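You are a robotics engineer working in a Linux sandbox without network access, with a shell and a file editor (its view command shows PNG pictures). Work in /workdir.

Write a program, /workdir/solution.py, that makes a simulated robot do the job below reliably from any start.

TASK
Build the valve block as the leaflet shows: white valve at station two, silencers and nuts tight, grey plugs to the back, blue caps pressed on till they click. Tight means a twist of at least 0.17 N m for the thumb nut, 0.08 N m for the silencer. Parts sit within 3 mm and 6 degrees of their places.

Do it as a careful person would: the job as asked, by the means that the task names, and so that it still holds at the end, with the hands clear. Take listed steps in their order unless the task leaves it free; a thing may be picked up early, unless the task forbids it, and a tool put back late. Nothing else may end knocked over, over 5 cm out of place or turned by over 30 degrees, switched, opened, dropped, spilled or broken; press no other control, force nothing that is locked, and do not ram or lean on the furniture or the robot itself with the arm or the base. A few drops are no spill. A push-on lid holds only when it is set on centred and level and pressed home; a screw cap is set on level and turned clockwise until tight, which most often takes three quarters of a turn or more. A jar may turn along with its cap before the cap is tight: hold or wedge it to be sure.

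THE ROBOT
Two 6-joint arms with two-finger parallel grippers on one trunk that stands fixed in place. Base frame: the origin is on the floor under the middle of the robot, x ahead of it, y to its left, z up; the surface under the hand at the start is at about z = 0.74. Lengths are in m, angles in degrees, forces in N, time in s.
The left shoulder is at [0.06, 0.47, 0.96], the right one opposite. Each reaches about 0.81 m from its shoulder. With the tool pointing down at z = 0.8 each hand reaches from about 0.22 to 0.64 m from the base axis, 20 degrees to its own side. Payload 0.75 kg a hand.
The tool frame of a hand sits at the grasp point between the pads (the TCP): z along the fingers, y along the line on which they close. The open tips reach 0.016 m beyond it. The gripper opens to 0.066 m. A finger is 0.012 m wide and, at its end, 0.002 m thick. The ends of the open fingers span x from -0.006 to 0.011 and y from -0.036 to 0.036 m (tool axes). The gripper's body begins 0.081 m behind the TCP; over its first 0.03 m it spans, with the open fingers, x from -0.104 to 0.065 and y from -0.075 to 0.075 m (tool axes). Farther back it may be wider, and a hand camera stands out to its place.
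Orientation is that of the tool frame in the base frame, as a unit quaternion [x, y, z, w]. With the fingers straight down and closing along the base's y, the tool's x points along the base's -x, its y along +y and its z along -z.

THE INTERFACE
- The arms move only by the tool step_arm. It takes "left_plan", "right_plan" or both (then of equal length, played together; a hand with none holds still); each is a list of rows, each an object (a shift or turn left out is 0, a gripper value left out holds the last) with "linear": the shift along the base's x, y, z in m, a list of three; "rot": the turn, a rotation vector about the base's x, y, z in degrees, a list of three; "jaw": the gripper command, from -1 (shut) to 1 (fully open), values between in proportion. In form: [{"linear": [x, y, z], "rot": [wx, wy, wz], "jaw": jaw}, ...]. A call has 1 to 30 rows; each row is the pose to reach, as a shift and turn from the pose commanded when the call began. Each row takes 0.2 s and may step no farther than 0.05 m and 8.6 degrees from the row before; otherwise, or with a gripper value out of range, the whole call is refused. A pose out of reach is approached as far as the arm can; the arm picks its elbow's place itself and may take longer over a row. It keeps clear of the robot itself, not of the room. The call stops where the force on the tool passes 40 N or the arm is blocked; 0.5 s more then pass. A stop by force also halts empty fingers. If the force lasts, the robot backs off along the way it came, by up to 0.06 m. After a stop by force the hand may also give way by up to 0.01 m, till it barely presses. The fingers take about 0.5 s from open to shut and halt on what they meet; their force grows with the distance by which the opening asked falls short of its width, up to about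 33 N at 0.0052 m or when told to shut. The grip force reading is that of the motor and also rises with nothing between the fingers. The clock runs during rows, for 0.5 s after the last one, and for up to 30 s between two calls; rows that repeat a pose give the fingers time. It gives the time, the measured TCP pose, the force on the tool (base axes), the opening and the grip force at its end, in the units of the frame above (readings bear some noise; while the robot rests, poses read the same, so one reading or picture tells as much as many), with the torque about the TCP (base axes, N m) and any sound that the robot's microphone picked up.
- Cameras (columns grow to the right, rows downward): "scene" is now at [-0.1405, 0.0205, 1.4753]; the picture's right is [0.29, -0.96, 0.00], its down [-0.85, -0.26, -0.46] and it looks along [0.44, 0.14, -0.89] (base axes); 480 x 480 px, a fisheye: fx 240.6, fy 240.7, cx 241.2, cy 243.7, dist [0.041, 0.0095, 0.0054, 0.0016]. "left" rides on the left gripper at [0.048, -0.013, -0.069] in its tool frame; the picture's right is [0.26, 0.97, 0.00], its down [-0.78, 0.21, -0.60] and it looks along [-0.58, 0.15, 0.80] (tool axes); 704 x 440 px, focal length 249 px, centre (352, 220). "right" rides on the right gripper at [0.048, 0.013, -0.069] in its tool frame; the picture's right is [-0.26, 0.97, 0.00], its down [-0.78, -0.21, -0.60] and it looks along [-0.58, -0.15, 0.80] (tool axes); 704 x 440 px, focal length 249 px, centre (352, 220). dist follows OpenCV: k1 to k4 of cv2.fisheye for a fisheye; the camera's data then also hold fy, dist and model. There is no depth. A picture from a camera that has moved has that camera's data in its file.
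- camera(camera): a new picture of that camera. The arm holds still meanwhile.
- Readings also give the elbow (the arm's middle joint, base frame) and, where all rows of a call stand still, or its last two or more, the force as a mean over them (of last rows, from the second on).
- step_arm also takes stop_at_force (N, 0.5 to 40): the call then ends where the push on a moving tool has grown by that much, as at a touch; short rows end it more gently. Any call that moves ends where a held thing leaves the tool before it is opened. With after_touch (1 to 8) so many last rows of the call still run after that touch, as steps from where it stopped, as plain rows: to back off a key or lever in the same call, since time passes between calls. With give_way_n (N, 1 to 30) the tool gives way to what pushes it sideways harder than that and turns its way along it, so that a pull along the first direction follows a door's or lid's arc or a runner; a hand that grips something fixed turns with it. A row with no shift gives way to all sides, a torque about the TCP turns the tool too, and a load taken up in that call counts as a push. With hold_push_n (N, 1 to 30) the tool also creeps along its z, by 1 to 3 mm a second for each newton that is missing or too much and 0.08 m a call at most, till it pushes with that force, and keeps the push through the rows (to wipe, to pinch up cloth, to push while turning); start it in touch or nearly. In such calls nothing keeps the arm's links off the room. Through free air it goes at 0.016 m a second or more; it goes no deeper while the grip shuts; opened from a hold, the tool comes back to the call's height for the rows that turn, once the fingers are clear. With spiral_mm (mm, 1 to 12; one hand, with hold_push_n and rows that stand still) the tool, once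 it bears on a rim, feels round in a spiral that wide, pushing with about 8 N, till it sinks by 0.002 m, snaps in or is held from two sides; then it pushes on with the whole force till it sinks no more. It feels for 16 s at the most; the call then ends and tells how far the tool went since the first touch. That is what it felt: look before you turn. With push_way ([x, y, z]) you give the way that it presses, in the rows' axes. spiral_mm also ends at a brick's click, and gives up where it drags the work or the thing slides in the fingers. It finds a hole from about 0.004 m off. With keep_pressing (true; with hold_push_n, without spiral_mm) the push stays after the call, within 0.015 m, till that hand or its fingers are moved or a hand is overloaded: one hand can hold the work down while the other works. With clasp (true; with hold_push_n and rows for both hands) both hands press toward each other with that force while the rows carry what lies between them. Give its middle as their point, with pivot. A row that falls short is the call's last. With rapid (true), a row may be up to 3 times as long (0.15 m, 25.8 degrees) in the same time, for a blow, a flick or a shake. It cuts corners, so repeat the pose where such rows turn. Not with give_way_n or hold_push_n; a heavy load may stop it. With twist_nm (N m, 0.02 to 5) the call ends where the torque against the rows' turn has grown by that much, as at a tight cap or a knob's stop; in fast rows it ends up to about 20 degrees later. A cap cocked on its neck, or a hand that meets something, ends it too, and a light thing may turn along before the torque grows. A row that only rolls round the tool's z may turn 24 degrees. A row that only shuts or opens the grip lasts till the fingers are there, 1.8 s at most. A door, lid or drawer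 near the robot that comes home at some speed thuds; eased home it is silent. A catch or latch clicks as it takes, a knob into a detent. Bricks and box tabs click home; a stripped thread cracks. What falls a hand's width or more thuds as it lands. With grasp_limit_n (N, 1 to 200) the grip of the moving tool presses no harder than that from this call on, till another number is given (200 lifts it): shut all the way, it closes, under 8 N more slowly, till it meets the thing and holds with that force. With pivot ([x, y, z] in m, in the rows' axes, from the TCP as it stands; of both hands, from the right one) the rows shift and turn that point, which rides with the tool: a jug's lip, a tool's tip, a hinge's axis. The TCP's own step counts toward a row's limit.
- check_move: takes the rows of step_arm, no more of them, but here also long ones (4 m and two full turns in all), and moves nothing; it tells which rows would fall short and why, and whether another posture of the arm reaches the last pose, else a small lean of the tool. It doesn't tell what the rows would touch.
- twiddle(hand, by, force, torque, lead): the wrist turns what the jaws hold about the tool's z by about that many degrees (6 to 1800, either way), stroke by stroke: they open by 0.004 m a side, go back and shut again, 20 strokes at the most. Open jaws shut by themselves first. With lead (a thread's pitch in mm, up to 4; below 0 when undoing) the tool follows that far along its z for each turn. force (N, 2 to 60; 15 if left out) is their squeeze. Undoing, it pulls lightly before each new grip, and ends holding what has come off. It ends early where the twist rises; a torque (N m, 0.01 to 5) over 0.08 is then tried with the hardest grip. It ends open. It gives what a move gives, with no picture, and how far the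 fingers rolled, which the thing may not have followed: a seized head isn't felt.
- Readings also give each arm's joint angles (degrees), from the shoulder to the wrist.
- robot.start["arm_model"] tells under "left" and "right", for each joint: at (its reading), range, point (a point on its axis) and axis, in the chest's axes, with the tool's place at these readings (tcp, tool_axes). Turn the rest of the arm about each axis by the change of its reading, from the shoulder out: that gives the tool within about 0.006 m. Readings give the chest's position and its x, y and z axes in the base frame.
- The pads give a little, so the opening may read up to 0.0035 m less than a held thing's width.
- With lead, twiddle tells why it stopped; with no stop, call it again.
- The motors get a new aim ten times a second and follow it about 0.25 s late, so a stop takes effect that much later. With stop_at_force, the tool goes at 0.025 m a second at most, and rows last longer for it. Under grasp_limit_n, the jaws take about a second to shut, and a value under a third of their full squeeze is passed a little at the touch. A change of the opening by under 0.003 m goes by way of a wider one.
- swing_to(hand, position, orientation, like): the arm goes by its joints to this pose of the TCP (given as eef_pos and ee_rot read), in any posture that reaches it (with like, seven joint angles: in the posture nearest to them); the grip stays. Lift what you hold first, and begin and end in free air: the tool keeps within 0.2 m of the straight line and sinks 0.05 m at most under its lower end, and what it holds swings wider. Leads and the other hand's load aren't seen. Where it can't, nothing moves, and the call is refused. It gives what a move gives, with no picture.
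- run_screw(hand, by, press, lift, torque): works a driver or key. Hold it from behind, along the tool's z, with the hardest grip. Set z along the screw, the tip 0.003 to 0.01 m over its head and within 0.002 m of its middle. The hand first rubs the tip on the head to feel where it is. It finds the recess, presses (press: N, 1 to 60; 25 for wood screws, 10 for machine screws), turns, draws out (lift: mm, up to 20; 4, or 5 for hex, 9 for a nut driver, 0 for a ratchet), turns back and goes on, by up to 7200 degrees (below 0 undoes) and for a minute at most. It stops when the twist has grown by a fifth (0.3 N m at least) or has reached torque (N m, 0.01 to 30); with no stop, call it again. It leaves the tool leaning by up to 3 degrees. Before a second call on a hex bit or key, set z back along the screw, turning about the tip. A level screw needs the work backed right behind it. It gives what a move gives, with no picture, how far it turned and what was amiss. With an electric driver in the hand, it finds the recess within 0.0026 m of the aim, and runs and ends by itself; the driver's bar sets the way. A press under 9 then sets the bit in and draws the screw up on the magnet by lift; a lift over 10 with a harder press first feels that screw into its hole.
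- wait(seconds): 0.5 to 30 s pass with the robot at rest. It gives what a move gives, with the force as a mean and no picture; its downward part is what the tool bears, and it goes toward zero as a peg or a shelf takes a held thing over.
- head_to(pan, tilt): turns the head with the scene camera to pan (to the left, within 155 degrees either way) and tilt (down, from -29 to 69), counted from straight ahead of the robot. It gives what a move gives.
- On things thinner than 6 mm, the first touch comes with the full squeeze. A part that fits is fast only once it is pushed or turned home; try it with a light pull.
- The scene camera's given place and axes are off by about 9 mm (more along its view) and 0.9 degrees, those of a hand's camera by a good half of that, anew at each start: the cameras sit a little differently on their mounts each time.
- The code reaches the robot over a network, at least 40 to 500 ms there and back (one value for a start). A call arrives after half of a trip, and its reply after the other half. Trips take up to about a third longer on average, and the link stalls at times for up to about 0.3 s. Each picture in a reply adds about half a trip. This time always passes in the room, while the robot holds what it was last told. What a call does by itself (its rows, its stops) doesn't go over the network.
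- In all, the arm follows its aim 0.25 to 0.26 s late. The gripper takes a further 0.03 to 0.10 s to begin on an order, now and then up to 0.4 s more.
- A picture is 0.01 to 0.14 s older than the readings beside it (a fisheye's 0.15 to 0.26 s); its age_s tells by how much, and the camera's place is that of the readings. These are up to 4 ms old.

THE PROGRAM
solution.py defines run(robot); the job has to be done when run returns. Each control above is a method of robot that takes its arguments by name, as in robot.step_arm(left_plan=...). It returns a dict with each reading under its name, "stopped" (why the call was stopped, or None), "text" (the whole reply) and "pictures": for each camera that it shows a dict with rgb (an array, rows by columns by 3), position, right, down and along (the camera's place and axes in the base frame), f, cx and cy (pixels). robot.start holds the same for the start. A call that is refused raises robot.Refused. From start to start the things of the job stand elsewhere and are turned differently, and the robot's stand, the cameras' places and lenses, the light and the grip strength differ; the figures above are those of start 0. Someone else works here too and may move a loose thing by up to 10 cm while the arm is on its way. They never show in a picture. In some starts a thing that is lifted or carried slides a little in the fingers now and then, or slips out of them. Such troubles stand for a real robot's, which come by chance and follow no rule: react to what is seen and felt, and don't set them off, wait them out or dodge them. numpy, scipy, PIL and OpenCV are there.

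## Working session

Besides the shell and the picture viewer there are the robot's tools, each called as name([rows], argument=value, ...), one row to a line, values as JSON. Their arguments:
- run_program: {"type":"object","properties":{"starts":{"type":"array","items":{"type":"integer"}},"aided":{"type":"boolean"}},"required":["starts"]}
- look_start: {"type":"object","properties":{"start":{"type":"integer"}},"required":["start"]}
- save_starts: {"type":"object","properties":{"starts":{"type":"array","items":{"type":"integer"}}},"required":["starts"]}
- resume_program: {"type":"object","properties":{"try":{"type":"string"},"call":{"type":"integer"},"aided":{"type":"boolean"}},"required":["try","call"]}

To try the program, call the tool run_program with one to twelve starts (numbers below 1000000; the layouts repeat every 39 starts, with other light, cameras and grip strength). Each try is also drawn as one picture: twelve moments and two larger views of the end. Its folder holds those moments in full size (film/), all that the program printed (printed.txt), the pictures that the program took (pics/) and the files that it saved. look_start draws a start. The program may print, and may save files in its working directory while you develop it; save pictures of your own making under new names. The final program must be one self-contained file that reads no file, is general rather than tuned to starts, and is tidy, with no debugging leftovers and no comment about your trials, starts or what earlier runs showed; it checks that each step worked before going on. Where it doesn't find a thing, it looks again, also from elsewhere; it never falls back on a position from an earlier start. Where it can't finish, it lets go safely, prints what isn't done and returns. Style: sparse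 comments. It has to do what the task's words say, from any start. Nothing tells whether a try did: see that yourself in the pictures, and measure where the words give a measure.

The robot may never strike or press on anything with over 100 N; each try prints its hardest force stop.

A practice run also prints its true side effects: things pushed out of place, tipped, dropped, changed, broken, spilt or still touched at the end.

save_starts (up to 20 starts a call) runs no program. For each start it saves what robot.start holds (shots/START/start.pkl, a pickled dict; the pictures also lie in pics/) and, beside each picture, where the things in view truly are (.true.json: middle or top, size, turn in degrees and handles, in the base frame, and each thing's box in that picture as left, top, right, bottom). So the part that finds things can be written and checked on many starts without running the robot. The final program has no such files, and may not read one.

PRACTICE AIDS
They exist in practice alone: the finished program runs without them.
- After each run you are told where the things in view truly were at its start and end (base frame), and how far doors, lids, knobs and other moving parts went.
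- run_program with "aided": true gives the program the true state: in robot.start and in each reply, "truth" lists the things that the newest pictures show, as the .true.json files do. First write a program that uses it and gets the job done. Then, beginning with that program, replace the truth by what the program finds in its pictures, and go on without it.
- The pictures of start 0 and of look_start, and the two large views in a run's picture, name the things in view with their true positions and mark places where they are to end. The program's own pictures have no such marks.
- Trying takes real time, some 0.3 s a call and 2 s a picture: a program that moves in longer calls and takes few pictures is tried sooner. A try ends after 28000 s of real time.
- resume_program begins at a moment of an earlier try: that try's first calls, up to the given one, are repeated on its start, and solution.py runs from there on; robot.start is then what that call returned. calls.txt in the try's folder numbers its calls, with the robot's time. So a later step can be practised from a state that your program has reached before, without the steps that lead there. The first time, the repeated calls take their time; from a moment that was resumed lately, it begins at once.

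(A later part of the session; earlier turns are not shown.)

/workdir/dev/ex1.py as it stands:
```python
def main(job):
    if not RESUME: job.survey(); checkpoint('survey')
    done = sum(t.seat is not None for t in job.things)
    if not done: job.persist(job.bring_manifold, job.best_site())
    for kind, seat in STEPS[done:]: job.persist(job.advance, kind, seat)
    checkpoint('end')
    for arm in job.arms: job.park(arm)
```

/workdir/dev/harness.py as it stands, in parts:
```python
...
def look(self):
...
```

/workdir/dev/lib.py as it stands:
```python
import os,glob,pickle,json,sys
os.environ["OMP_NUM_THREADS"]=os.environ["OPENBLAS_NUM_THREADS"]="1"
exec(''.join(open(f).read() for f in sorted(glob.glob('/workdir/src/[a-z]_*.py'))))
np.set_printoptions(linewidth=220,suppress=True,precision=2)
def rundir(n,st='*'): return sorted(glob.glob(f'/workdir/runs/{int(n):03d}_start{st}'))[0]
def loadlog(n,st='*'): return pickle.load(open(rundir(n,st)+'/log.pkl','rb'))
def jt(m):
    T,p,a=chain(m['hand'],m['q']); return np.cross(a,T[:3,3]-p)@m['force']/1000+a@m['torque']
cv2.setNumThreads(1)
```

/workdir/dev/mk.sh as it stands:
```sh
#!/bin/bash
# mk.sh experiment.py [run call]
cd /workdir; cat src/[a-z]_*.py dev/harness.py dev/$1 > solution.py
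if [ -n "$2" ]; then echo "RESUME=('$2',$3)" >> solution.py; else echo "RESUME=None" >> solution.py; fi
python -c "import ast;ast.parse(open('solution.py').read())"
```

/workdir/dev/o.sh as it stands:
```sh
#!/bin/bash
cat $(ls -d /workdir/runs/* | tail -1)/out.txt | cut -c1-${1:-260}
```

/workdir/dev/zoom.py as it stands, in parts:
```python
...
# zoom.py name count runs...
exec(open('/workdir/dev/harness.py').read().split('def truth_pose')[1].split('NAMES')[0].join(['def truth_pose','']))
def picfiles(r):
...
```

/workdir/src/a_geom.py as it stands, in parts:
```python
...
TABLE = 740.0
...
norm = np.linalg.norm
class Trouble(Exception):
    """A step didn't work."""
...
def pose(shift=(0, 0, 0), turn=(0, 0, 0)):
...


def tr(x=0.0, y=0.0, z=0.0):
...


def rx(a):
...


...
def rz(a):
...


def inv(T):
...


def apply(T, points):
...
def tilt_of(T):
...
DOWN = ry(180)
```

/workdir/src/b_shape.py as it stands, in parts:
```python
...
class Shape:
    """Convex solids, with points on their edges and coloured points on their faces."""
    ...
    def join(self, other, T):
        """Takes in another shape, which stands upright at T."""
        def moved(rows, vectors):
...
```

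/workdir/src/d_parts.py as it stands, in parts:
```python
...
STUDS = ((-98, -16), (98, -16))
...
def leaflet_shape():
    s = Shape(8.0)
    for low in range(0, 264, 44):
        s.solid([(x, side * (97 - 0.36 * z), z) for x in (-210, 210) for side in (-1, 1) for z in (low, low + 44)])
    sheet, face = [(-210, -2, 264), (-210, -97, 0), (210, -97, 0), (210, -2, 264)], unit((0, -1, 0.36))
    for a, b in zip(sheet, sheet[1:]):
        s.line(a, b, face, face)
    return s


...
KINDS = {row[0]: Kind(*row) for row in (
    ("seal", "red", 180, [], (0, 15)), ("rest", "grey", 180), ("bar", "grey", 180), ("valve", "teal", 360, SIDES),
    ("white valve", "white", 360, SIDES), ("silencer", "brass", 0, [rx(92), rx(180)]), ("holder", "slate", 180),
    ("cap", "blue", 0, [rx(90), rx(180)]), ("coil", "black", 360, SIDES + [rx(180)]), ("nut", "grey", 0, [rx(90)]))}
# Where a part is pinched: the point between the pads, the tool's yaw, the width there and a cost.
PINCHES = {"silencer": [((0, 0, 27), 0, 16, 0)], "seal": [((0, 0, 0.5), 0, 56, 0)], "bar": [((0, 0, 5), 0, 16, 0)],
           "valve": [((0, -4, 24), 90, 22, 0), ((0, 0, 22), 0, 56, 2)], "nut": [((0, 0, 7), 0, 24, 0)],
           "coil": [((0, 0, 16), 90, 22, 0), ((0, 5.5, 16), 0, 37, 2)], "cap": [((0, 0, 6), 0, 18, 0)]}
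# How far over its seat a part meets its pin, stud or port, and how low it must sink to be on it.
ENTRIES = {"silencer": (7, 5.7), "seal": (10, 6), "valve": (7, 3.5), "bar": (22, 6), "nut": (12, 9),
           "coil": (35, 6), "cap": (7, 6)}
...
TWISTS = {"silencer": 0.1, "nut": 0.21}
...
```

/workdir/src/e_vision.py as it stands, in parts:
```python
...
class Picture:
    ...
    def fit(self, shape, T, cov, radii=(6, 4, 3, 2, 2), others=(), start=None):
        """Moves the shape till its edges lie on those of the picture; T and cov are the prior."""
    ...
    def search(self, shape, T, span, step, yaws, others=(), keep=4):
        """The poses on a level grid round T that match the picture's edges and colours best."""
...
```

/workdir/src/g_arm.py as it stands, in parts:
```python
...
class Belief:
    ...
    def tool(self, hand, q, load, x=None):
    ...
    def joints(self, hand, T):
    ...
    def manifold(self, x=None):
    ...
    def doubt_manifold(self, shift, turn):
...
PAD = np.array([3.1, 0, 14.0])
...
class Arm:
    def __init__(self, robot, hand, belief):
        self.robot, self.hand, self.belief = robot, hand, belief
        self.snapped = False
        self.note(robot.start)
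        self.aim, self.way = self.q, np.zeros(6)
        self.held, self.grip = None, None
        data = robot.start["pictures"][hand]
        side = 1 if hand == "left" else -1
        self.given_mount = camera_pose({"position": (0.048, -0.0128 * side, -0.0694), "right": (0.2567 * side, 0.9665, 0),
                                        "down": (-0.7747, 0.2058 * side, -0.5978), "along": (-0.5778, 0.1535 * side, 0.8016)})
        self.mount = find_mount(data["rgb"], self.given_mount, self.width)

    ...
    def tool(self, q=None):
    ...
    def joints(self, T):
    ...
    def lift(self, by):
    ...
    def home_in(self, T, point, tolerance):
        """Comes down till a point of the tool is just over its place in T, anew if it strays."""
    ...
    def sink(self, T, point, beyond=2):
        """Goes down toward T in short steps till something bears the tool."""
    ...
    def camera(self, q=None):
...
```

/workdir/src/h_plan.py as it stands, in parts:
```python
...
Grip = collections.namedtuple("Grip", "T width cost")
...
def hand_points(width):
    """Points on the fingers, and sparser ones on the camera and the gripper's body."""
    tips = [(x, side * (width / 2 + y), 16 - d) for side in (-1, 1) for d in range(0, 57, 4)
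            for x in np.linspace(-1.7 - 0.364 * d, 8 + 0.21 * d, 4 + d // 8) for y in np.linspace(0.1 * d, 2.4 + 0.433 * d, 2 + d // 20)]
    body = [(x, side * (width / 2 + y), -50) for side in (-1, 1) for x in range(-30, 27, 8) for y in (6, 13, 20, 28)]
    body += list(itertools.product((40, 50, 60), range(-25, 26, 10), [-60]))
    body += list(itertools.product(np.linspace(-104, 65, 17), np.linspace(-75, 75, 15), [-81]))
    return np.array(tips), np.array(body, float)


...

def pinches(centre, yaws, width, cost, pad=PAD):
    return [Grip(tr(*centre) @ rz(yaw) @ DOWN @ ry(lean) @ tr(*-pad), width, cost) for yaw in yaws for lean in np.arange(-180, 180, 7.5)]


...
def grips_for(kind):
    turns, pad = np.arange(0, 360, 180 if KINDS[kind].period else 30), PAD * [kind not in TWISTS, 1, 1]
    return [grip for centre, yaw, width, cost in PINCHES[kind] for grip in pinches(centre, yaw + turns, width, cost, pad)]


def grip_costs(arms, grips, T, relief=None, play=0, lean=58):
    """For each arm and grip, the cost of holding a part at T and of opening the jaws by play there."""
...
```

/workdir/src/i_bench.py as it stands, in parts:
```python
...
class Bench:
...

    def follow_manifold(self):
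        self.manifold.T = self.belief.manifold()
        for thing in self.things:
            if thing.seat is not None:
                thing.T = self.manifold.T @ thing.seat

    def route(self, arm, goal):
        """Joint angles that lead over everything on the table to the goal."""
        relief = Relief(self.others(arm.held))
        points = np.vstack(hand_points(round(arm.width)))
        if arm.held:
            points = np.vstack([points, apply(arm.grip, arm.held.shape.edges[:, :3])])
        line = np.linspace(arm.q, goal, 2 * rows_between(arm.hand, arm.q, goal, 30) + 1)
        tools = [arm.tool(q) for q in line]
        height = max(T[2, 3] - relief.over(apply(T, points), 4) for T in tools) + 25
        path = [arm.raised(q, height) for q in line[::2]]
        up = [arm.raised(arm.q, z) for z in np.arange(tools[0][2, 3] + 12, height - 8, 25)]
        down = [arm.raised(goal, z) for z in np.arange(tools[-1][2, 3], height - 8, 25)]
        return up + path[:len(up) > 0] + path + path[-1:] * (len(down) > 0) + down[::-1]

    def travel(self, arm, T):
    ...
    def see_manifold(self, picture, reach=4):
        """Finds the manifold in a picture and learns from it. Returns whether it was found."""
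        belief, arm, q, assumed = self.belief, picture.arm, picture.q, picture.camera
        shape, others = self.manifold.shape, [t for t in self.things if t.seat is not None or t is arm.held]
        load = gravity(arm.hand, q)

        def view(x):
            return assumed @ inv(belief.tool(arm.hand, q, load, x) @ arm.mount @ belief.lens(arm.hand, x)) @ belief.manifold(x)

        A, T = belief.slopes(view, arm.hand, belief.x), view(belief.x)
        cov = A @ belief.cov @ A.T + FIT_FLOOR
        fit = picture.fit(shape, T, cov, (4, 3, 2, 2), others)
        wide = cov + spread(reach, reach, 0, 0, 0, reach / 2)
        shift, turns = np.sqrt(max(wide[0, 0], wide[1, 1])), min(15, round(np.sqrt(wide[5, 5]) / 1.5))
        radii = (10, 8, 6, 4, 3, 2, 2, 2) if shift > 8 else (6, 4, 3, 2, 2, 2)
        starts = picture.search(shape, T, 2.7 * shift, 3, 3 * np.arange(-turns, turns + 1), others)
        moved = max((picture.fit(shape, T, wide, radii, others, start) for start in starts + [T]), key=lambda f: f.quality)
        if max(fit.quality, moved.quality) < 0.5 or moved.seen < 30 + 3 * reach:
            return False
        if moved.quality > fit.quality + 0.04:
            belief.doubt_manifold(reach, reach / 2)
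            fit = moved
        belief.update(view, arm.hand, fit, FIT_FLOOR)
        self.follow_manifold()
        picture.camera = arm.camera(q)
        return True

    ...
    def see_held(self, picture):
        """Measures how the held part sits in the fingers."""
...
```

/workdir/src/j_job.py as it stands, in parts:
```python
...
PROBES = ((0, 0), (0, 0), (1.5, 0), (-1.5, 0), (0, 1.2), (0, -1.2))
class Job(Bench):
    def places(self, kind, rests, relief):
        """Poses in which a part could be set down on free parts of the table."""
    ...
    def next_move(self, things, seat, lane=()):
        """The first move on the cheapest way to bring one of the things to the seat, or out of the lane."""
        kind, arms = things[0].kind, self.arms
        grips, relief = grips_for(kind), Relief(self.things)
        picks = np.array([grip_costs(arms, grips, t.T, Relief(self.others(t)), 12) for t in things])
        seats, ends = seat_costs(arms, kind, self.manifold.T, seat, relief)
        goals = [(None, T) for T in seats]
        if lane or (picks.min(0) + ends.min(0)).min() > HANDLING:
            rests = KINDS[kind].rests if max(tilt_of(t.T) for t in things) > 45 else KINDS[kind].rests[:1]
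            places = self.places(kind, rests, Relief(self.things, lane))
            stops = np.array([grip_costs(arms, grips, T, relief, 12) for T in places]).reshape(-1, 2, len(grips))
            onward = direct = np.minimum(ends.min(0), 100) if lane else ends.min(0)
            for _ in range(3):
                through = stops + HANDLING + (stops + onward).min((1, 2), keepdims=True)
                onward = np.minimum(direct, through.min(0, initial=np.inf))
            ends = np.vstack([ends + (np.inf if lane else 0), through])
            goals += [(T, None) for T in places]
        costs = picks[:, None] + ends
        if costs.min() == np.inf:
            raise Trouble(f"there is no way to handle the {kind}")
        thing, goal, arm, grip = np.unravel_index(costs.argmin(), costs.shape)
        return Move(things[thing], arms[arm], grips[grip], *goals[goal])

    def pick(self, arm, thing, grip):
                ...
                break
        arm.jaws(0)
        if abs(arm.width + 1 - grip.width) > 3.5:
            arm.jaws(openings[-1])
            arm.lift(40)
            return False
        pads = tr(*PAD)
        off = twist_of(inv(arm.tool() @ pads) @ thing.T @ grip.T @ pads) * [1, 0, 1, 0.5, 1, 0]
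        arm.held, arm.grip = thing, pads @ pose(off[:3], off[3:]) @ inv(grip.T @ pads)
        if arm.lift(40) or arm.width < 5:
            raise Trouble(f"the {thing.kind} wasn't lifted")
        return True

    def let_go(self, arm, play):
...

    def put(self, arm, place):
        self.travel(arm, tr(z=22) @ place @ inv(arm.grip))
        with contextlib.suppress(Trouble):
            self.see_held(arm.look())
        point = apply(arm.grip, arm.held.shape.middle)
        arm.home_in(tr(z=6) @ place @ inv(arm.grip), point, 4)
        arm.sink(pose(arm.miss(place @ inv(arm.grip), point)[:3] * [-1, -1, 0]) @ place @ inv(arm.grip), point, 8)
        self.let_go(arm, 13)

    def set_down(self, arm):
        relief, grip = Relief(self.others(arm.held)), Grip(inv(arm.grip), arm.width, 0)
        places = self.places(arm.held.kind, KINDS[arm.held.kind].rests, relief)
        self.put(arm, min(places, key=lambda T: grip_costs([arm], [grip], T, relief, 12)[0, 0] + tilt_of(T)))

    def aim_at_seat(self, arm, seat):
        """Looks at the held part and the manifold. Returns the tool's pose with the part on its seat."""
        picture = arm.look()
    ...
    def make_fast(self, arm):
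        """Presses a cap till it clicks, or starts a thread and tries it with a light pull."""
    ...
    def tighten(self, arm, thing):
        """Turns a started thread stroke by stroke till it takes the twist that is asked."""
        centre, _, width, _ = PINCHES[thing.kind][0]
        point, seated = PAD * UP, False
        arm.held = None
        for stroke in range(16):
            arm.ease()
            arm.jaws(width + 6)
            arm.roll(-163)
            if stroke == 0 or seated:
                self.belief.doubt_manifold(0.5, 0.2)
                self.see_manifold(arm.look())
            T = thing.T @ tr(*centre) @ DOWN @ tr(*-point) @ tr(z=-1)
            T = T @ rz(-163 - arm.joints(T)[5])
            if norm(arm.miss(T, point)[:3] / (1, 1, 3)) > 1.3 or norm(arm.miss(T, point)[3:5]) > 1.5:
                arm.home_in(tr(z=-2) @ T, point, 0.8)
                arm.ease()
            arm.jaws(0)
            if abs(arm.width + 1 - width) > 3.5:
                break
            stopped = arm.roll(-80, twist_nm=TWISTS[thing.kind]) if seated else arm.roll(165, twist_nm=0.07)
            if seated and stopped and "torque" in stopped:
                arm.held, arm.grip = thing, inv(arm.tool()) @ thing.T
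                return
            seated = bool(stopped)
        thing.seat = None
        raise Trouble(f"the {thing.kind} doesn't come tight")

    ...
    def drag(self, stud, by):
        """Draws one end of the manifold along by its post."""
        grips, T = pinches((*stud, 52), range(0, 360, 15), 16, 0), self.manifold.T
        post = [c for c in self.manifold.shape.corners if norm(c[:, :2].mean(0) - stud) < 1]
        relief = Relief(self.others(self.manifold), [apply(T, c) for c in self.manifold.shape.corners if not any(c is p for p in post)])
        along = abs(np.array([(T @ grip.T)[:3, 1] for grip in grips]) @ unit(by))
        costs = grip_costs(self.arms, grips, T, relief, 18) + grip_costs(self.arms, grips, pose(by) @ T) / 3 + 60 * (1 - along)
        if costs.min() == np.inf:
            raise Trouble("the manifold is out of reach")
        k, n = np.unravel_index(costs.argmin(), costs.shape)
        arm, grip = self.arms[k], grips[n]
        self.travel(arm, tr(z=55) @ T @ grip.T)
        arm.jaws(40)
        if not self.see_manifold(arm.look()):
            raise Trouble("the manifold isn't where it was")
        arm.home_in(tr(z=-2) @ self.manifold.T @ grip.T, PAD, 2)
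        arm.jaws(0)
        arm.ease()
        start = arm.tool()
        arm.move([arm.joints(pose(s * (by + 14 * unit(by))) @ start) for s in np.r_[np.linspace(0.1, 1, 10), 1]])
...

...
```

View /tmp/a.png

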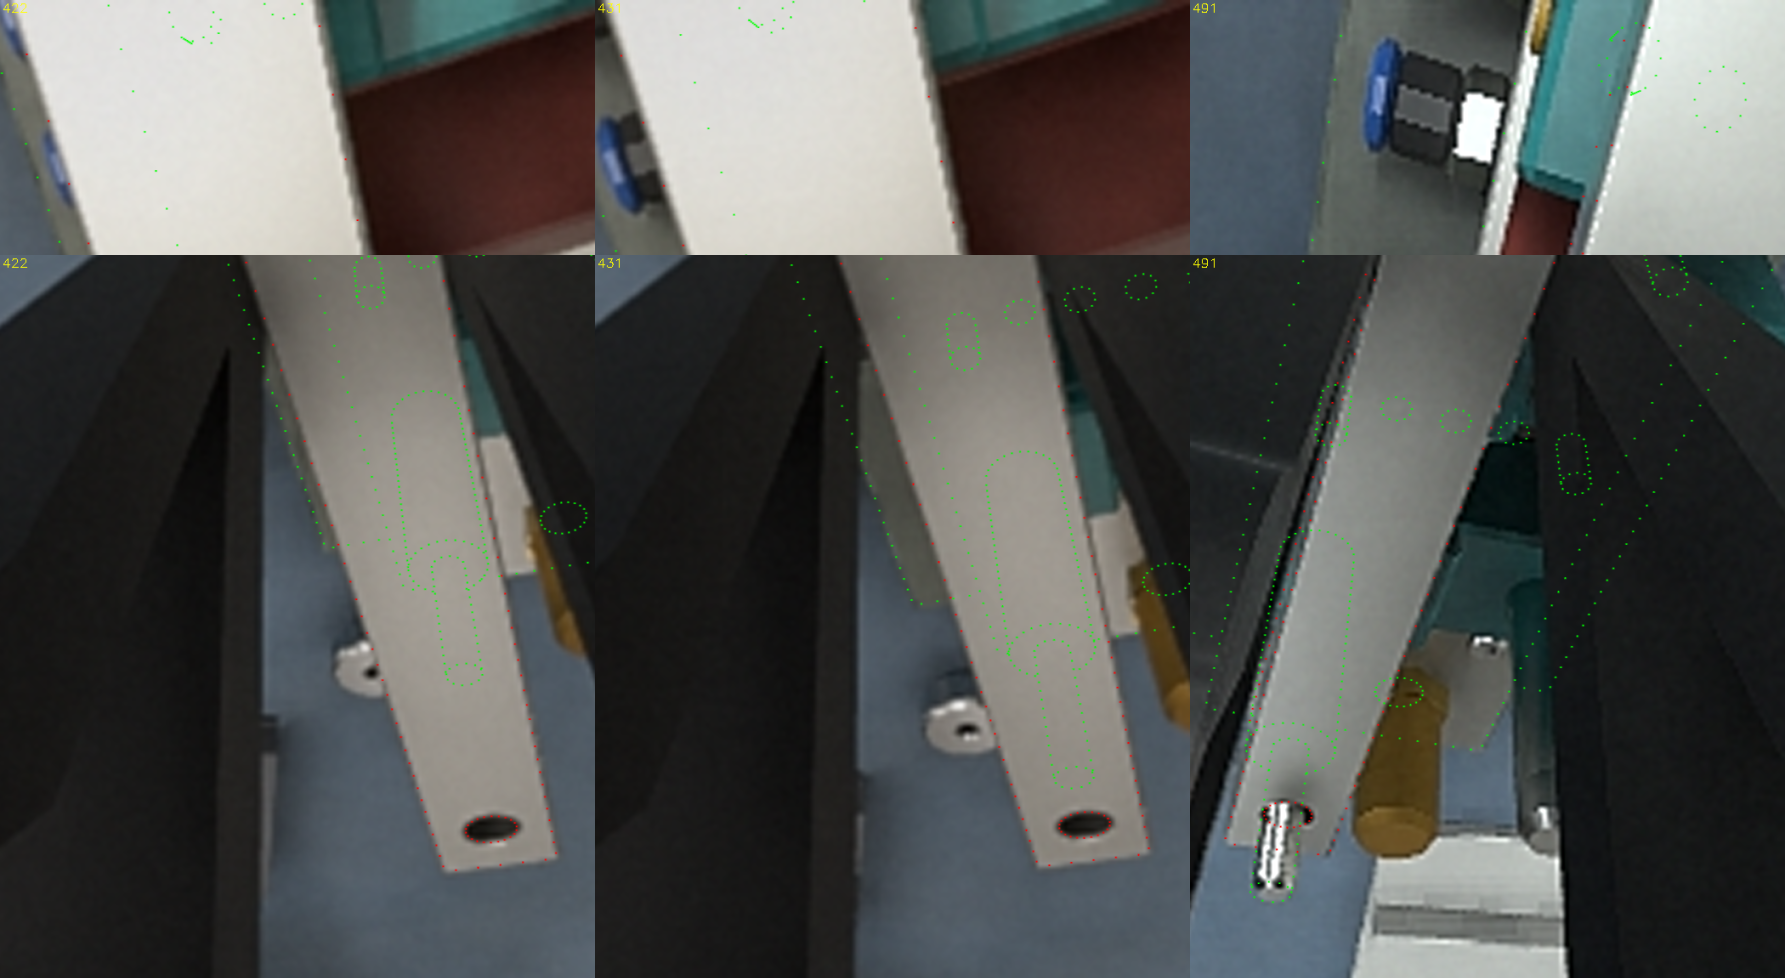

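```bash
cd /workdir && cat > dev/ed.py <<'E'
import glob
def sub(old,new,count=1):
    hits=[p for p in sorted(glob.glob('/workdir/src/*.py'))+['/workdir/dev/harness.py'] if old in open(p).read()]
    assert len(hits)==1,(hits,old)
    s=open(hits[0]).read(); assert s.count(old)==count,(s.count(old),old)
    open(hits[0],'w').write(s.replace(old,new))
def redef(name,new,indent='    '):
    import re
    pat=re.compile(r'^%sdef %s\(.*?\n(?=\n+(?:%s)?\S|\Z)'%(indent,name,indent),re.S|re.M)
    hits=[p for p in sorted(glob.glob('/workdir/src/*.py')) if pat.search(open(p).read())]
    assert len(hits)==1,(hits,name)
    s=open(hits[0]).read(); assert len(pat.findall(s))==1
    open(hits[0],'w').write(pat.sub(lambda m:new.lstrip('\n'),s))
E
cd dev; python - <<'E'
from ed import *
sub('''    body += list(itertools.product(np.linspace(-104, 65, 17), np.linspace(-75, 75, 15), [-81]))
''','''    body += list(itertools.product(range(-30, 31, 10), range(-75, 76, 10), [-81]))
    body += list(itertools.product(range(-104, -30, 10), range(-25, 26, 10), [-81]))
''')
sub('''    for low in range(0, 264, 44):''','''    for low in range(0, 264, 22):''')
sub('(low, low + 44)','(low, low + 22)')
sub('''        shape, others = self.manifold.shape, [t for t in self.things if t.seat is not None or t is arm.held]
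''','''        shape, others = self.assembly(), [t for t in self.things if t is arm.held and t.seat is None]
''')
sub('''    def route(self, arm, goal):''','''    def assembly(self):
        shape = Shape().join(self.manifold.shape, np.eye(4))
        for thing in self.mounted():
            shape.join(thing.shape, thing.seat)
        return shape

    def route(self, arm, goal):''')
redef('follow_manifold','''
    def mounted(self):
        return [t for t in self.things if t.seat is not None]

    def follow_manifold(self):
        self.manifold.T = self.belief.manifold()
        for thing in self.mounted():
            thing.T = self.manifold.T @ thing.seat
''')
sub("if max(fit.quality, moved.quality) < 0.5 or","if max(fit.quality, moved.quality) < (0.48 if shift > 8 else 0.4) or")
# rolled grips
sub('''# Where a part is pinched: the point between the pads, the tool's yaw, the width there and a cost.
PINCHES = {"silencer": [((0, 0, 27), 0, 16, 0)], "seal": [((0, 0, 0.5), 0, 56, 0)], "bar": [((0, 0, 5), 0, 16, 0)],
           "valve": [((0, -4, 24), 90, 22, 0), ((0, 0, 22), 0, 56, 2)], "nut": [((0, 0, 7), 0, 24, 0)],
           "coil": [((0, 0, 16), 90, 22, 0), ((0, 5.5, 16), 0, 37, 2)], "cap": [((0, 0, 6), 0, 18, 0)]}
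''','''# Where a part is pinched: a frame between the pads, which close along its y, the width there and a cost.
PINCHES = {"silencer": [(tr(z=27), 16, 0)], "bar": [(tr(z=5), 16, 0)], "nut": [(tr(z=7), 24, 0)],
           "seal": [(tr(z=0.5 - abs(a) / 2) @ rx(a), 56, 2 * abs(a)) for a in (0, 3, -3, 11, -11)],
           "valve": [(tr(0, -4, 24) @ rz(90), 22, 0), (tr(z=22), 56, 2)], "cap": [(tr(z=6), 18, 0)],
           "coil": [(tr(z=16) @ rz(90), 22, 0), (tr(0, 5.5, 16), 37, 2)]}
''')
sub('''def pinches(centre, yaws, width, cost, pad=PAD):
    return [Grip(tr(*centre) @ rz(yaw)''','''def pinches(frame, yaws, width, cost, pad=PAD):
    return [Grip(frame @ rz(yaw)''')
sub("for centre, yaw, width, cost in PINCHES[kind] for grip in pinches(centre, yaw + turns, width, cost, pad)]","for frame, width, cost in PINCHES[kind] for grip in pinches(frame, turns, width, cost, pad)]")
sub("pinches((*stud, 52), range","pinches(tr(*stud, 52), range")
sub("centre, _, width, _ = PINCHES[thing.kind][0]","frame, width, _ = PINCHES[thing.kind][0]")
sub("T = thing.T @ tr(*centre) @ DOWN","T = thing.T @ frame @ DOWN")
sub('''        for stroke in range(16):''','''        for _ in range(16):''')
sub('''            if stroke == 0 or seated:
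                self.belief.doubt_manifold(0.5, 0.2)
                self.see_manifold(arm.look())
''','''            self.belief.doubt_manifold(1, 0.4)
            self.see_manifold(arm.look())
''')
sub('''            stops = np.array([grip_costs(arms, grips, T, relief, 12) for T in places]).reshape(-1, 2, len(grips))
''','''            rise = tr(z=11 * (kind == "seal"))
            stops = np.array([grip_costs(arms, grips, rise @ T, relief, 12) for T in places]).reshape(-1, 2, len(grips))
''')
sub('''        arm.held, arm.grip = thing, pads @ pose(off[:3], off[3:]) @ inv(grip.T @ pads)
''','''        arm.held, arm.grip, arm.source = thing, pads @ pose(off[:3], off[3:]) @ inv(grip.T @ pads), thing.T
''')
sub("self.held, self.grip = None, None","self.held, self.grip, self.source = None, None, None")
redef('put','''
    def put(self, arm, place):
        def lowest():
            T = place @ inv(arm.grip)
            return tr(z=max(0, TABLE - apply(T, hand_points(round(arm.width))[0])[:, 2].min())) @ T

        self.travel(arm, tr(z=22) @ lowest())
        with contextlib.suppress(Trouble):
            self.see_held(arm.look())
        point = apply(arm.grip, arm.held.shape.middle)
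        arm.home_in(tr(z=6) @ lowest(), point, 4)
        arm.sink(pose(arm.miss(lowest(), point)[:3] * [-1, -1, 0]) @ lowest(), point, 8)
        self.let_go(arm, 13)
''')
sub('''        places = self.places(arm.held.kind, KINDS[arm.held.kind].rests, relief)
        self.put(arm, min(places, key=lambda T: grip_costs([arm], [grip], T, relief, 12)[0, 0] + tilt_of(T)))
''','''        places = self.places(arm.held.kind, KINDS[arm.held.kind].rests, relief)
        costs = [grip_costs([arm], [grip], T, relief, 12)[0, 0] + tilt_of(T) for T in places]
        back = 0 if arm.held.kind in ("seal", "bar") else 1e3
        self.put(arm, [arm.source, *places][np.argmin([back, *costs])])
''')
redef('insert','''
    def bar_error(self, arm):
        """Lying on the studs, the bar has a known height; that tells how far its distant end was misjudged."""
        eye = arm.camera()[:3, 3]
        end = max(apply(arm.tool() @ arm.grip, [(x, 0, 10) for x, _ in STUDS]), key=lambda p: norm(p - eye))
        return (end - eye) / (end - eye)[2] * np.clip(end[2] - (TABLE + 100.6), -4, 4)

    def insert(self, arm, seat):
        """Brings the held part onto its pins, stud or port."""
        kind = arm.held.kind
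        lead_in, on = ENTRIES[kind]
        goal, error = self.manifold.T @ seat @ inv(arm.grip), 0
        for probe in PROBES:
            if kind in TWISTS:
                goal = goal @ rz(-160 - arm.joints(goal)[5])
            self.travel(arm, tr(z=lead_in + 16) @ goal)
            goal = self.aim_at_seat(arm, seat)
            if kind in TWISTS and (norm(arm.grip[:2, 3]) > 4 or tilt_of(DOWN @ arm.grip) > 7):
                raise Trouble(f"the {kind} sits askew in the fingers")
            aim = pose((goal[:3, :2] @ probe + error) * [1, 1, 0]) @ goal
            arm.home_in(tr(z=lead_in) @ aim, arm.grip[:3, 3], 0.9)
            arm.sink(aim, arm.grip[:3, 3])
            miss = arm.miss(self.aim_at_seat(arm, seat), arm.grip[:3, 3])
            if -miss[2] < on and norm(miss[:2]) < 2 + arm.held.shape.radius / 20 and self.make_fast(arm):
                return
            error = self.bar_error(arm) if kind == "bar" else 0
            arm.lift(lead_in + 10)
        raise Trouble(f"the {kind} doesn't go on")
''')
E
cd ..; dev/mk.sh ex1.py 028_start31 827
```

```text
(no output)
```

resume_program(try="028_start31", call=827, aided=true)

```text
start 31: the program ran to its end; ended at 1721 s after 229 calls; force stops 0; side effects: none; picture: runs/030_start31/film.png
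truly, at the start (base frame, m): valve manifold middle [0.41, -0.016, 0.785], turned -96.0 degrees; seal plate middle [0.492, -0.345, 0.757], turned -90.0 degrees; clamp bar middle [0.422, -0.345, 0.76], turned -90.0 degrees; solenoid valve middle [0.64, 0.174, 0.772], turned 69.0 degrees; valve coil middle [0.518, -0.039, 0.754], turned 135.0 degrees; solenoid valve middle [0.484, 0.206, 0.772], turned -159.0 degrees; valve coil middle [0.565, 0.203, 0.754], turned 15.0 degrees; solenoid valve middle [0.472, 0.322, 0.772], turned 137.0 degrees; valve coil middle [0.521, 0.121, 0.754], turned -177.0 degrees; solenoid valve middle [0.388, 0.264, 0.772], turned 10.0 degrees; valve coil middle [0.332, 0.255, 0.754], turned -84.0 degrees; silencer middle [0.361, -0.292, 0.759], turned 144.0 degrees; ribbed rest middle [0.467, -0.345, 0.747], turned -90.0 degrees; silencer holder middle [0.262, -0.274, 0.747], turned -114.0 degrees; leaflet middle [0.697, -0.132, 0.873], turned -87.0 degrees
truly, at the end (base frame, m): valve manifold middle [0.403, -0.015, 0.785], turned -96.0 degrees; seal plate middle [0.403, -0.015, 0.772], turned -96.0 degrees; clamp bar middle [0.388, -0.014, 0.813], turned 84.0 degrees; solenoid valve middle [0.397, -0.075, 0.806], turned -96.0 degrees; valve coil middle [0.415, -0.077, 0.818], turned -96.0 degrees; solenoid valve middle [0.405, 0.005, 0.806], turned -96.0 degrees; valve coil middle [0.419, -0.037, 0.818], turned -95.0 degrees; solenoid valve middle [0.401, -0.035, 0.806], turned -96.0 degrees; valve coil middle [0.423, 0.003, 0.818], turned -96.0 degrees; solenoid valve middle [0.409, 0.044, 0.806], turned -96.0 degrees; valve coil middle [0.427, 0.042, 0.818], turned -96.0 degrees; coil cap middle [0.421, 0.043, 0.838], turned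 174.0 degrees; thumb nut middle [0.377, -0.111, 0.825], turned 109.0 degrees; silencer middle [0.398, -0.15, 0.782], turned -102.0 degrees; thumb nut middle [0.397, 0.084, 0.825], turned 81.0 degrees; silencer middle [0.425, 0.117, 0.782], turned -55.0 degrees
```

```bash
cd /workdir; dev/o.sh 200
```

```text
#827 CK  1391 cpu 1
#827 MOVE coil right w 22 [537. -36. 740. 139.   0.] lean 15 -> seat 60.0 lean 15 [  44.   51.   54.   12.   86. -133.]
#833   locate True 0.88 [ 2.7  2.1 -1.6 -0.1 -0.1 -4.2]
#841   picked True 0.89 w 20.7 [ 0.3  0.  -2.2 -0.   0.3 -0. ]
#843   at [ 0.3 -0.7 50.6 -0.5  0.2] truth [ 0.4  0.9 51.   0.   0. ] F [-1. -1.  2.]
#856   at [-1.3 -0.1 -0.9  0.   0.5] truth [-0.5  0.8  0.   1.   0. ] F [ 6.  4. 17.]
#861   SITS coil 0.75 [-0.3  0.2 -0.7  0.3  0.8] truth [59.5 12.8 64.   1.   0. ]
#861 CK  1449 cpu 7
#861 MOVE cap left w 18 [290.  -0. 740.   0.   0.] lean 8 -> seat -60.0 lean 8 [-48.  43.  63.  -2.  68. -12.]
#866   locate True 0.72 [-3.8  1.5  0.4 -0.  -0.  -0. ]
#873   picked True 0.86 w 16.6 [-1.9  0.  -0.3 -0.2 -0.4  0. ]
#875   at [ -1.5  -0.7  22.1 120.    0.5] truth [ -1.6  -0.4  22.  -90.    0. ] F [ 1. -1.  3.]
#881    >> step_arm ['heard: snap']
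#883   at [  0.3   0.5   0.6 120.1   0.8] truth [  0.3   0.8   0.  -90.    1. ] F [-7.  6.  9.]
#888   SITS cap 0.71 [ 0.1  0.2  0.5 -0.   0.2] truth [-59.6  11.8  92.  -90.    0. ]
#888 CK  1496 cpu 11
#888 MOVE cap right w 18 [294. -52. 740.  -0.   0.] lean 15 -> seat -20.0 lean 15 [52. 45. 62.  1. 59. -2.]
#893   locate True 0.79 [-4.6  1.9  0.2  0.  -0.1  0. ]
#900   picked True 0.94 w 16.6 [ 0.7 -0.   1.  -0.1 -0.2 -0. ]
#902   at [ 0.1 -2.9 23.8 89.7  0.1] truth [   0.9   -2.9   24.  -180.     0. ] F [1. 1. 4.]
#909   at [-0.9  0.1  1.4 89.2  0.7] truth [ -0.4  -0.1   1.  179.    1. ] F [2. 1. 6.]
#913    >> step_arm ['heard: pop']
#915   at [-1.1  0.7 23.7 89.7  0.9] truth [ -0.5   0.9  23.  179.    2. ] F [2. 2. 4.]
#927   home 12 [ -0.8  -1.  -16.7  -0.8   0.4  -0. ] [ 1.3 -0.3 -3.5  0.2 -0.  -0.2]
#929    >> step_arm ['heard: snap']
#932   held 0.83 [ 0.1  0.1 -0.5 -0.1  1.3  0. ]
#932   at [-1.6  0.2  0.8 89.3  0.6] truth [ -1.5   0.8   0.  178.    1. ] F [ 4.  7. 14.]
#937   SITS cap 0.71 [-0.   0.1  0.6  0.   0.1] truth [-19.4  12.   92.  179.    0. ]
#937 CK  1570 cpu 17
#937 MOVE cap right w 18 [256.  67. 740.   0.   0.] lean 7 -> seat 20.0 lean 8 [50. 43. 64.  1. 66. -5.]
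#940   locate True 0.73 [-3.5  2.5 -2.6  0.  -0.   0. ]
#945    >> step_arm ["right hand out of reach, approached as far as the arm can: row 1 (row 1: the arm would meet the robot's body; short by 0.004 m and 0.0 degrees)"]
#946    >> step_arm ["right hand out of reach, approached as far as the arm can: row 1 (row 1: the arm would meet the robot's body; short by 0.003 m and 0.0 degrees)"]
#947    >> step_arm ["right hand out of reach, approached as far as the arm can: row 1 (row 1: the arm would meet the robot's body; short by 0.004 m and 0.0 degrees)"]
#948    >> step_arm ["right hand out of reach, approached as far as the arm can: row 1 (row 1: the arm would meet the robot's body; short by 0.004 m and 0.0 degrees)"]
#949    >> step_arm ["right hand out of reach, approached as far as the arm can: row 1 (row 1: the arm would meet the robot's body; short by 0.004 m and 0.0 degrees)"]
#952    >> step_arm ["right hand out of reach, approached as far as the arm can: row 1 (row 1: the arm would meet the robot's body; short by 0.003 m and 0.0 degrees)"]
#953    >> step_arm ["right hand out of reach, approached as far as the arm can: row 1 (row 1: the arm would meet the robot's body; short by 0.004 m and 0.0 degrees)"]
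#954    >> step_arm ["right hand out of reach, approached as far as the arm can: row 1 (row 1: the arm would meet the robot's body; short by 0.003 m and 0.0 degrees)"]
#959    >> step_arm ["right hand out of reach, approached as far as the arm can: row 1 (row 1: the arm would meet the robot's body; short by 0.004 m and 0.0 degrees)"]
#960    >> step_arm ["right hand out of reach, approached as far as the arm can: row 1 (row 1: the arm would meet the robot's body; short by 0.004 m and 0.0 degrees)"]
#961    >> step_arm ["right hand out of reach, approached as far as the arm can: row 1 (row 1: the arm would meet the robot's body; short by 0.003 m and 0.0 degrees)"]
#962    >> step_arm ["right hand out of reach, approached as far as the arm can: row 1 (row 1: the arm would meet the robot's body; short by 0.004 m and 0.0 degrees)"]
#963    >> step_arm ["right hand out of reach, approached as far as the arm can: row 1 (row 1: the arm would meet the robot's body; short by 0.004 m and 0.0 degrees)"]
#964    >> step_arm ["right hand out of reach, approached as far as the arm can: row 1 (row 1: the arm would meet the robot's body; short by 0.004 m and 0.0 degrees)"]
#965    >> step_arm ["right hand out of reach, approached as far as the arm can: row 1 (row 1: the arm would meet the robot's body; short by 0.004 m and 0.0 degrees)"]
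#967    >> step_arm ["right hand out of reach, approached as far as the arm can: row 1 (row 1: the arm would meet the robot's body; short by 0.003 m and 0.0 degrees)"]
#973    >> step_arm ["right hand out of reach, approached as far as the arm can: row 1 (row 1: the arm would meet the robot's body; short by 0.004 m and 0.0 degrees)"]
#974    >> step_arm ["right hand out of reach, approached as far as the arm can: row 1 (row 1: the arm would meet the robot's body; short by 0.003 m and 0.0 degrees)"]
#975    >> step_arm ["right hand out of reach, approached as far as the arm can: row 1 (row 1: the arm would meet the robot's body; short by 0.003 m and 0.0 degrees)"]
#976    >> step_arm ["right hand out of reach, approached as far as the arm can: row 1 (row 1: the arm would meet the robot's body; short by 0.004 m and 0.0 degrees)"]
#977    >> step_arm ["right hand out of reach, approached as far as the arm can: row 1 (row 1: the arm would meet the robot's body; short by 0.003 m and 0.0 degrees)"]
#978    >> step_arm ["right hand out of reach, approached as far as the arm can: row 1 (row 1: the arm would meet the robot's body; short by 0.004 m and 0.0 degrees)"]
#979    >> step_arm ["right hand out of reach, approached as far as the arm can: row 1 (row 1: the arm would meet the robot's body; short by 0.003 m and 0.0 degrees)"]
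#980    >> step_arm ["right hand out of reach, approached as far as the arm can: row 1 (row 1: the arm would meet the robot's body; short by 0.003 m and 0.0 degrees)"]
#985    >> step_arm ["right hand out of reach, approached as far as the arm can: row 1 (row 1: the arm would meet the robot's body; short by 0.003 m and 0.0 degrees)"]
#986    >> step_arm ["right hand out of reach, approached as far as the arm can: row 1 (row 1: the arm would meet the robot's body; short by 0.004 m and 0.0 degrees)"]
#987    >> step_arm ["right hand out of reach, approached as far as the arm can: row 1 (row 1: the arm would meet the robot's body; short by 0.004 m and 0.0 degrees)"]
#988    >> step_arm ["right hand out of reach, approached as far as the arm can: row 1 (row 1: the arm would meet the robot's body; short by 0.004 m and 0.0 degrees)"]
#989    >> step_arm ["right hand out of reach, approached as far as the arm can: row 1 (row 1: the arm would meet the robot's body; short by 0.004 m and 0.0 degrees)"]
#990    >> step_arm ["right hand out of reach, approached as far as the arm can: row 1 (row 1: the arm would meet the robot's body; short by 0.005 m and 0.0 degrees)"]
#991    >> step_arm ["right hand out of reach, approached as far as the arm can: row 1 (row 1: the arm would meet the robot's body; short by 0.004 m and 0.0 degrees)"]
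#992    >> step_arm ["right hand out of reach, approached as far as the arm can: row 2 (row 2: the arm would meet the robot's body; short by 0.003 m and 0.0 degrees)"]
#993    >> step_arm ["right hand out of reach, approached as far as the arm can: row 1 (row 1: the arm would meet the robot's body; short by 0.004 m and 0.0 degrees)"]
#999    >> step_arm ["right hand out of reach, approached as far as the arm can: row 1 (row 1: the arm would meet the robot's body; short by 0.003 m and 0.0 degrees)"]
#1000    >> step_arm ["right hand out of reach, approached as far as the arm can: row 1 (row 1: the arm would meet the robot's body; short by 0.003 m and 0.0 degrees)"]
#1001    >> step_arm ["right hand out of reach, approached as far as the arm can: row 1 (row 1: the arm would meet the robot's body; short by 0.003 m and 0.0 degrees)"]
#1002    >> step_arm ["right hand out of reach, approached as far as the arm can: row 1 (row 1: the arm would meet the robot's body; short by 0.003 m and 0.0 degrees)"]
#1003    >> step_arm ["right hand out of reach, approached as far as the arm can: row 1 (row 1: the arm would meet the robot's body; short by 0.003 m and 0.0 degrees)"]
#1006    >> step_arm ["right hand out of reach, approached as far as the arm can: row 1 (row 1: the arm would meet the robot's body; short by 0.003 m and 0.0 degrees)"]
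#1006   home 65 [  1.    9.2 -59.3   0.2   0.   -0.2] [ 0.6 -0.  -7.  -0.1  0.3 -0.1]
#1009   picked True 0.86 w 17.0 [ 1.5 -0.   2.6 -0.   0.2  0. ]
#1011   at [ 3.  -3.5 50.1 90.6  1.5] truth [ 3.2 -3.5 50.  43.   1. ] F [2. 2. 3.]
#1020    >> step_arm ['heard: snap']
#1021   at [-0.8  0.2  0.5 90.2  0.6] truth [-1.3  1.   0.  43.   1. ] F [ 1.  2. 10.]
#1026   SITS cap 0.71 [ 0.1 -0.2  0.4  0.   0.1] truth [19.8 12.1 92.  43.   0. ]
#1026 CK  1672 cpu 21
#1026 MOVE cap right w 18 [333.  52. 740.   0.   0.] lean 8 -> seat 60.0 lean 8 [48. 36. 76.  2. 61. -8.]
#1029   locate True 0.7 [-4.6  0.9  0.2 -0.  -0.  -0. ]
#1037   home 7 [  0.9   5.6 -58.1   0.4  -0.4  -0.2] [ 0.1 -0.7 -3.8 -0.   0.4  0. ]
#1040   picked True 0.85 w 17.0 [ 1.4  0.   1.4 -0.1  0.6  0. ]
#1042   at [ -1.5  -0.5  21.4 120.    0.2] truth [  -2.     0.1   21.  -160.     0. ] F [2. 1. 3.]
#1048    >> step_arm ['heard: snap']
#1050   held 0.82 [ 0.2  0.1 -0.5 -0.1  1.5  0. ]
#1050   at [ -1.4   0.    0.7 119.7   1.3] truth [  -2.1    1.1    0.  -160.     1. ] F [ 4.  3. 16.]
#1055   SITS cap 0.72 [ 0.   0.   0.5 -0.   0.1] truth [  60.    12.3   92.  -160.     0. ]
#1055 CK end 1713 cpu 25
```

```bash
cd /workdir/dev && cat > /tmp/t.py <<'E'
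from lib import *
L=loadlog(30)
for e in L['log']:
    if 904<=e['n']<=914 or 927<=e['n']<=932:
        r=e['r']; print(e['n'],e['name'],r.get('clock'),r.get('right_eef_pos'),r.get('right_contact_force'),[k for k in r if not k.startswith(('left','right'))], r['text'][-60:].replace('\n','|') if e['name']=='camera' else '')
E
python - < /tmp/t.py; cat ../runs/030_start31/printed.txt
```

```text
904 step_arm 1530.4 [0.4184, 0.0008, 0.8641] [-2.8, -4.3, 3.4] ['stopped', 'text', 'clock', 'chest position', 'chest axes', 'head pan, tilt', 'truth'] 
905 step_arm 1531.4 [0.4185, 0.0007, 0.8619] [-5.0, -5.2, 1.6] ['stopped', 'text', 'clock', 'chest position', 'chest axes', 'head pan, tilt', 'truth'] 
906 step_arm 1532.5 [0.4195, -0.0001, 0.8605] [-8.3, -10.6, 0.4] ['stopped', 'text', 'clock', 'chest position', 'chest axes', 'head pan, tilt', 'truth'] 
907 step_arm 1533.5 [0.4204, 0.0016, 0.8589] [0.3, 1.2, 4.1] ['stopped', 'text', 'clock', 'chest position', 'chest axes', 'head pan, tilt', 'truth'] 
908 step_arm 1534.8 [0.4194, 0.001, 0.854] [2.3, 1.2, 6.3] ['stopped', 'text', 'clock', 'chest position', 'chest axes', 'head pan, tilt', 'truth'] 
909 camera None None None ['stopped', 'text', 'taken', 'truth'] taken
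910 step_arm 1536.9 [0.4194, -0.0001, 0.8531] [-5.9, -9.0, 8.4] ['stopped', 'text', 'clock', 'chest position', 'chest axes', 'head pan, tilt', 'truth'] 
911 step_arm 1538.0 [0.4195, -0.0002, 0.853] [-4.0, -6.7, 14.6] ['stopped', 'text', 'clock', 'chest position', 'chest axes', 'head pan, tilt', 'truth'] 
912 step_arm 1539.0 [0.4197, -0.0, 0.8529] [-7.7, -8.3, 18.0] ['stopped', 'text', 'clock', 'chest position', 'chest axes', 'head pan, tilt', 'truth'] 
913 step_arm 1540.7 [0.4202, 0.0016, 0.8698] [-1.4, 0.1, -6.0] ['stopped', 'text', 'clock', 'chest position', 'chest axes', 'head pan, tilt', 'heard', 'truth'] 
914 step_arm 1543.2 [0.4198, 0.0009, 0.8762] [1.7, 2.2, 3.6] ['stopped', 'text', 'clock', 'chest position', 'chest axes', 'head pan, tilt', 'truth'] 
927 step_arm 1559.0 [0.418, 0.0002, 0.863] [2.4, 1.9, 4.0] ['stopped', 'text', 'clock', 'chest position', 'chest axes', 'head pan, tilt', 'truth'] 
928 step_arm 1560.0 [0.4183, 0.0, 0.8579] [2.2, 2.1, 4.3] ['stopped', 'text', 'clock', 'chest position', 'chest axes', 'head pan, tilt', 'truth'] 
929 step_arm 1561.1 [0.4196, -0.0002, 0.8531] [1.2, 2.1, 7.7] ['stopped', 'text', 'clock', 'chest position', 'chest axes', 'head pan, tilt', 'heard', 'truth'] 
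930 step_arm 1562.2 [0.4199, 0.0009, 0.8531] [1.4, 1.5, 9.4] ['stopped', 'text', 'clock', 'chest position', 'chest axes', 'head pan, tilt', 'truth'] 
931 step_arm 1563.2 [0.4202, 0.0017, 0.8528] [4.5, 7.2, 14.2] ['stopped', 'text', 'clock', 'chest position', 'chest axes', 'head pan, tilt', 'truth'] 
932 camera None None None ['stopped', 'text', 'taken', 'truth'] taken
```

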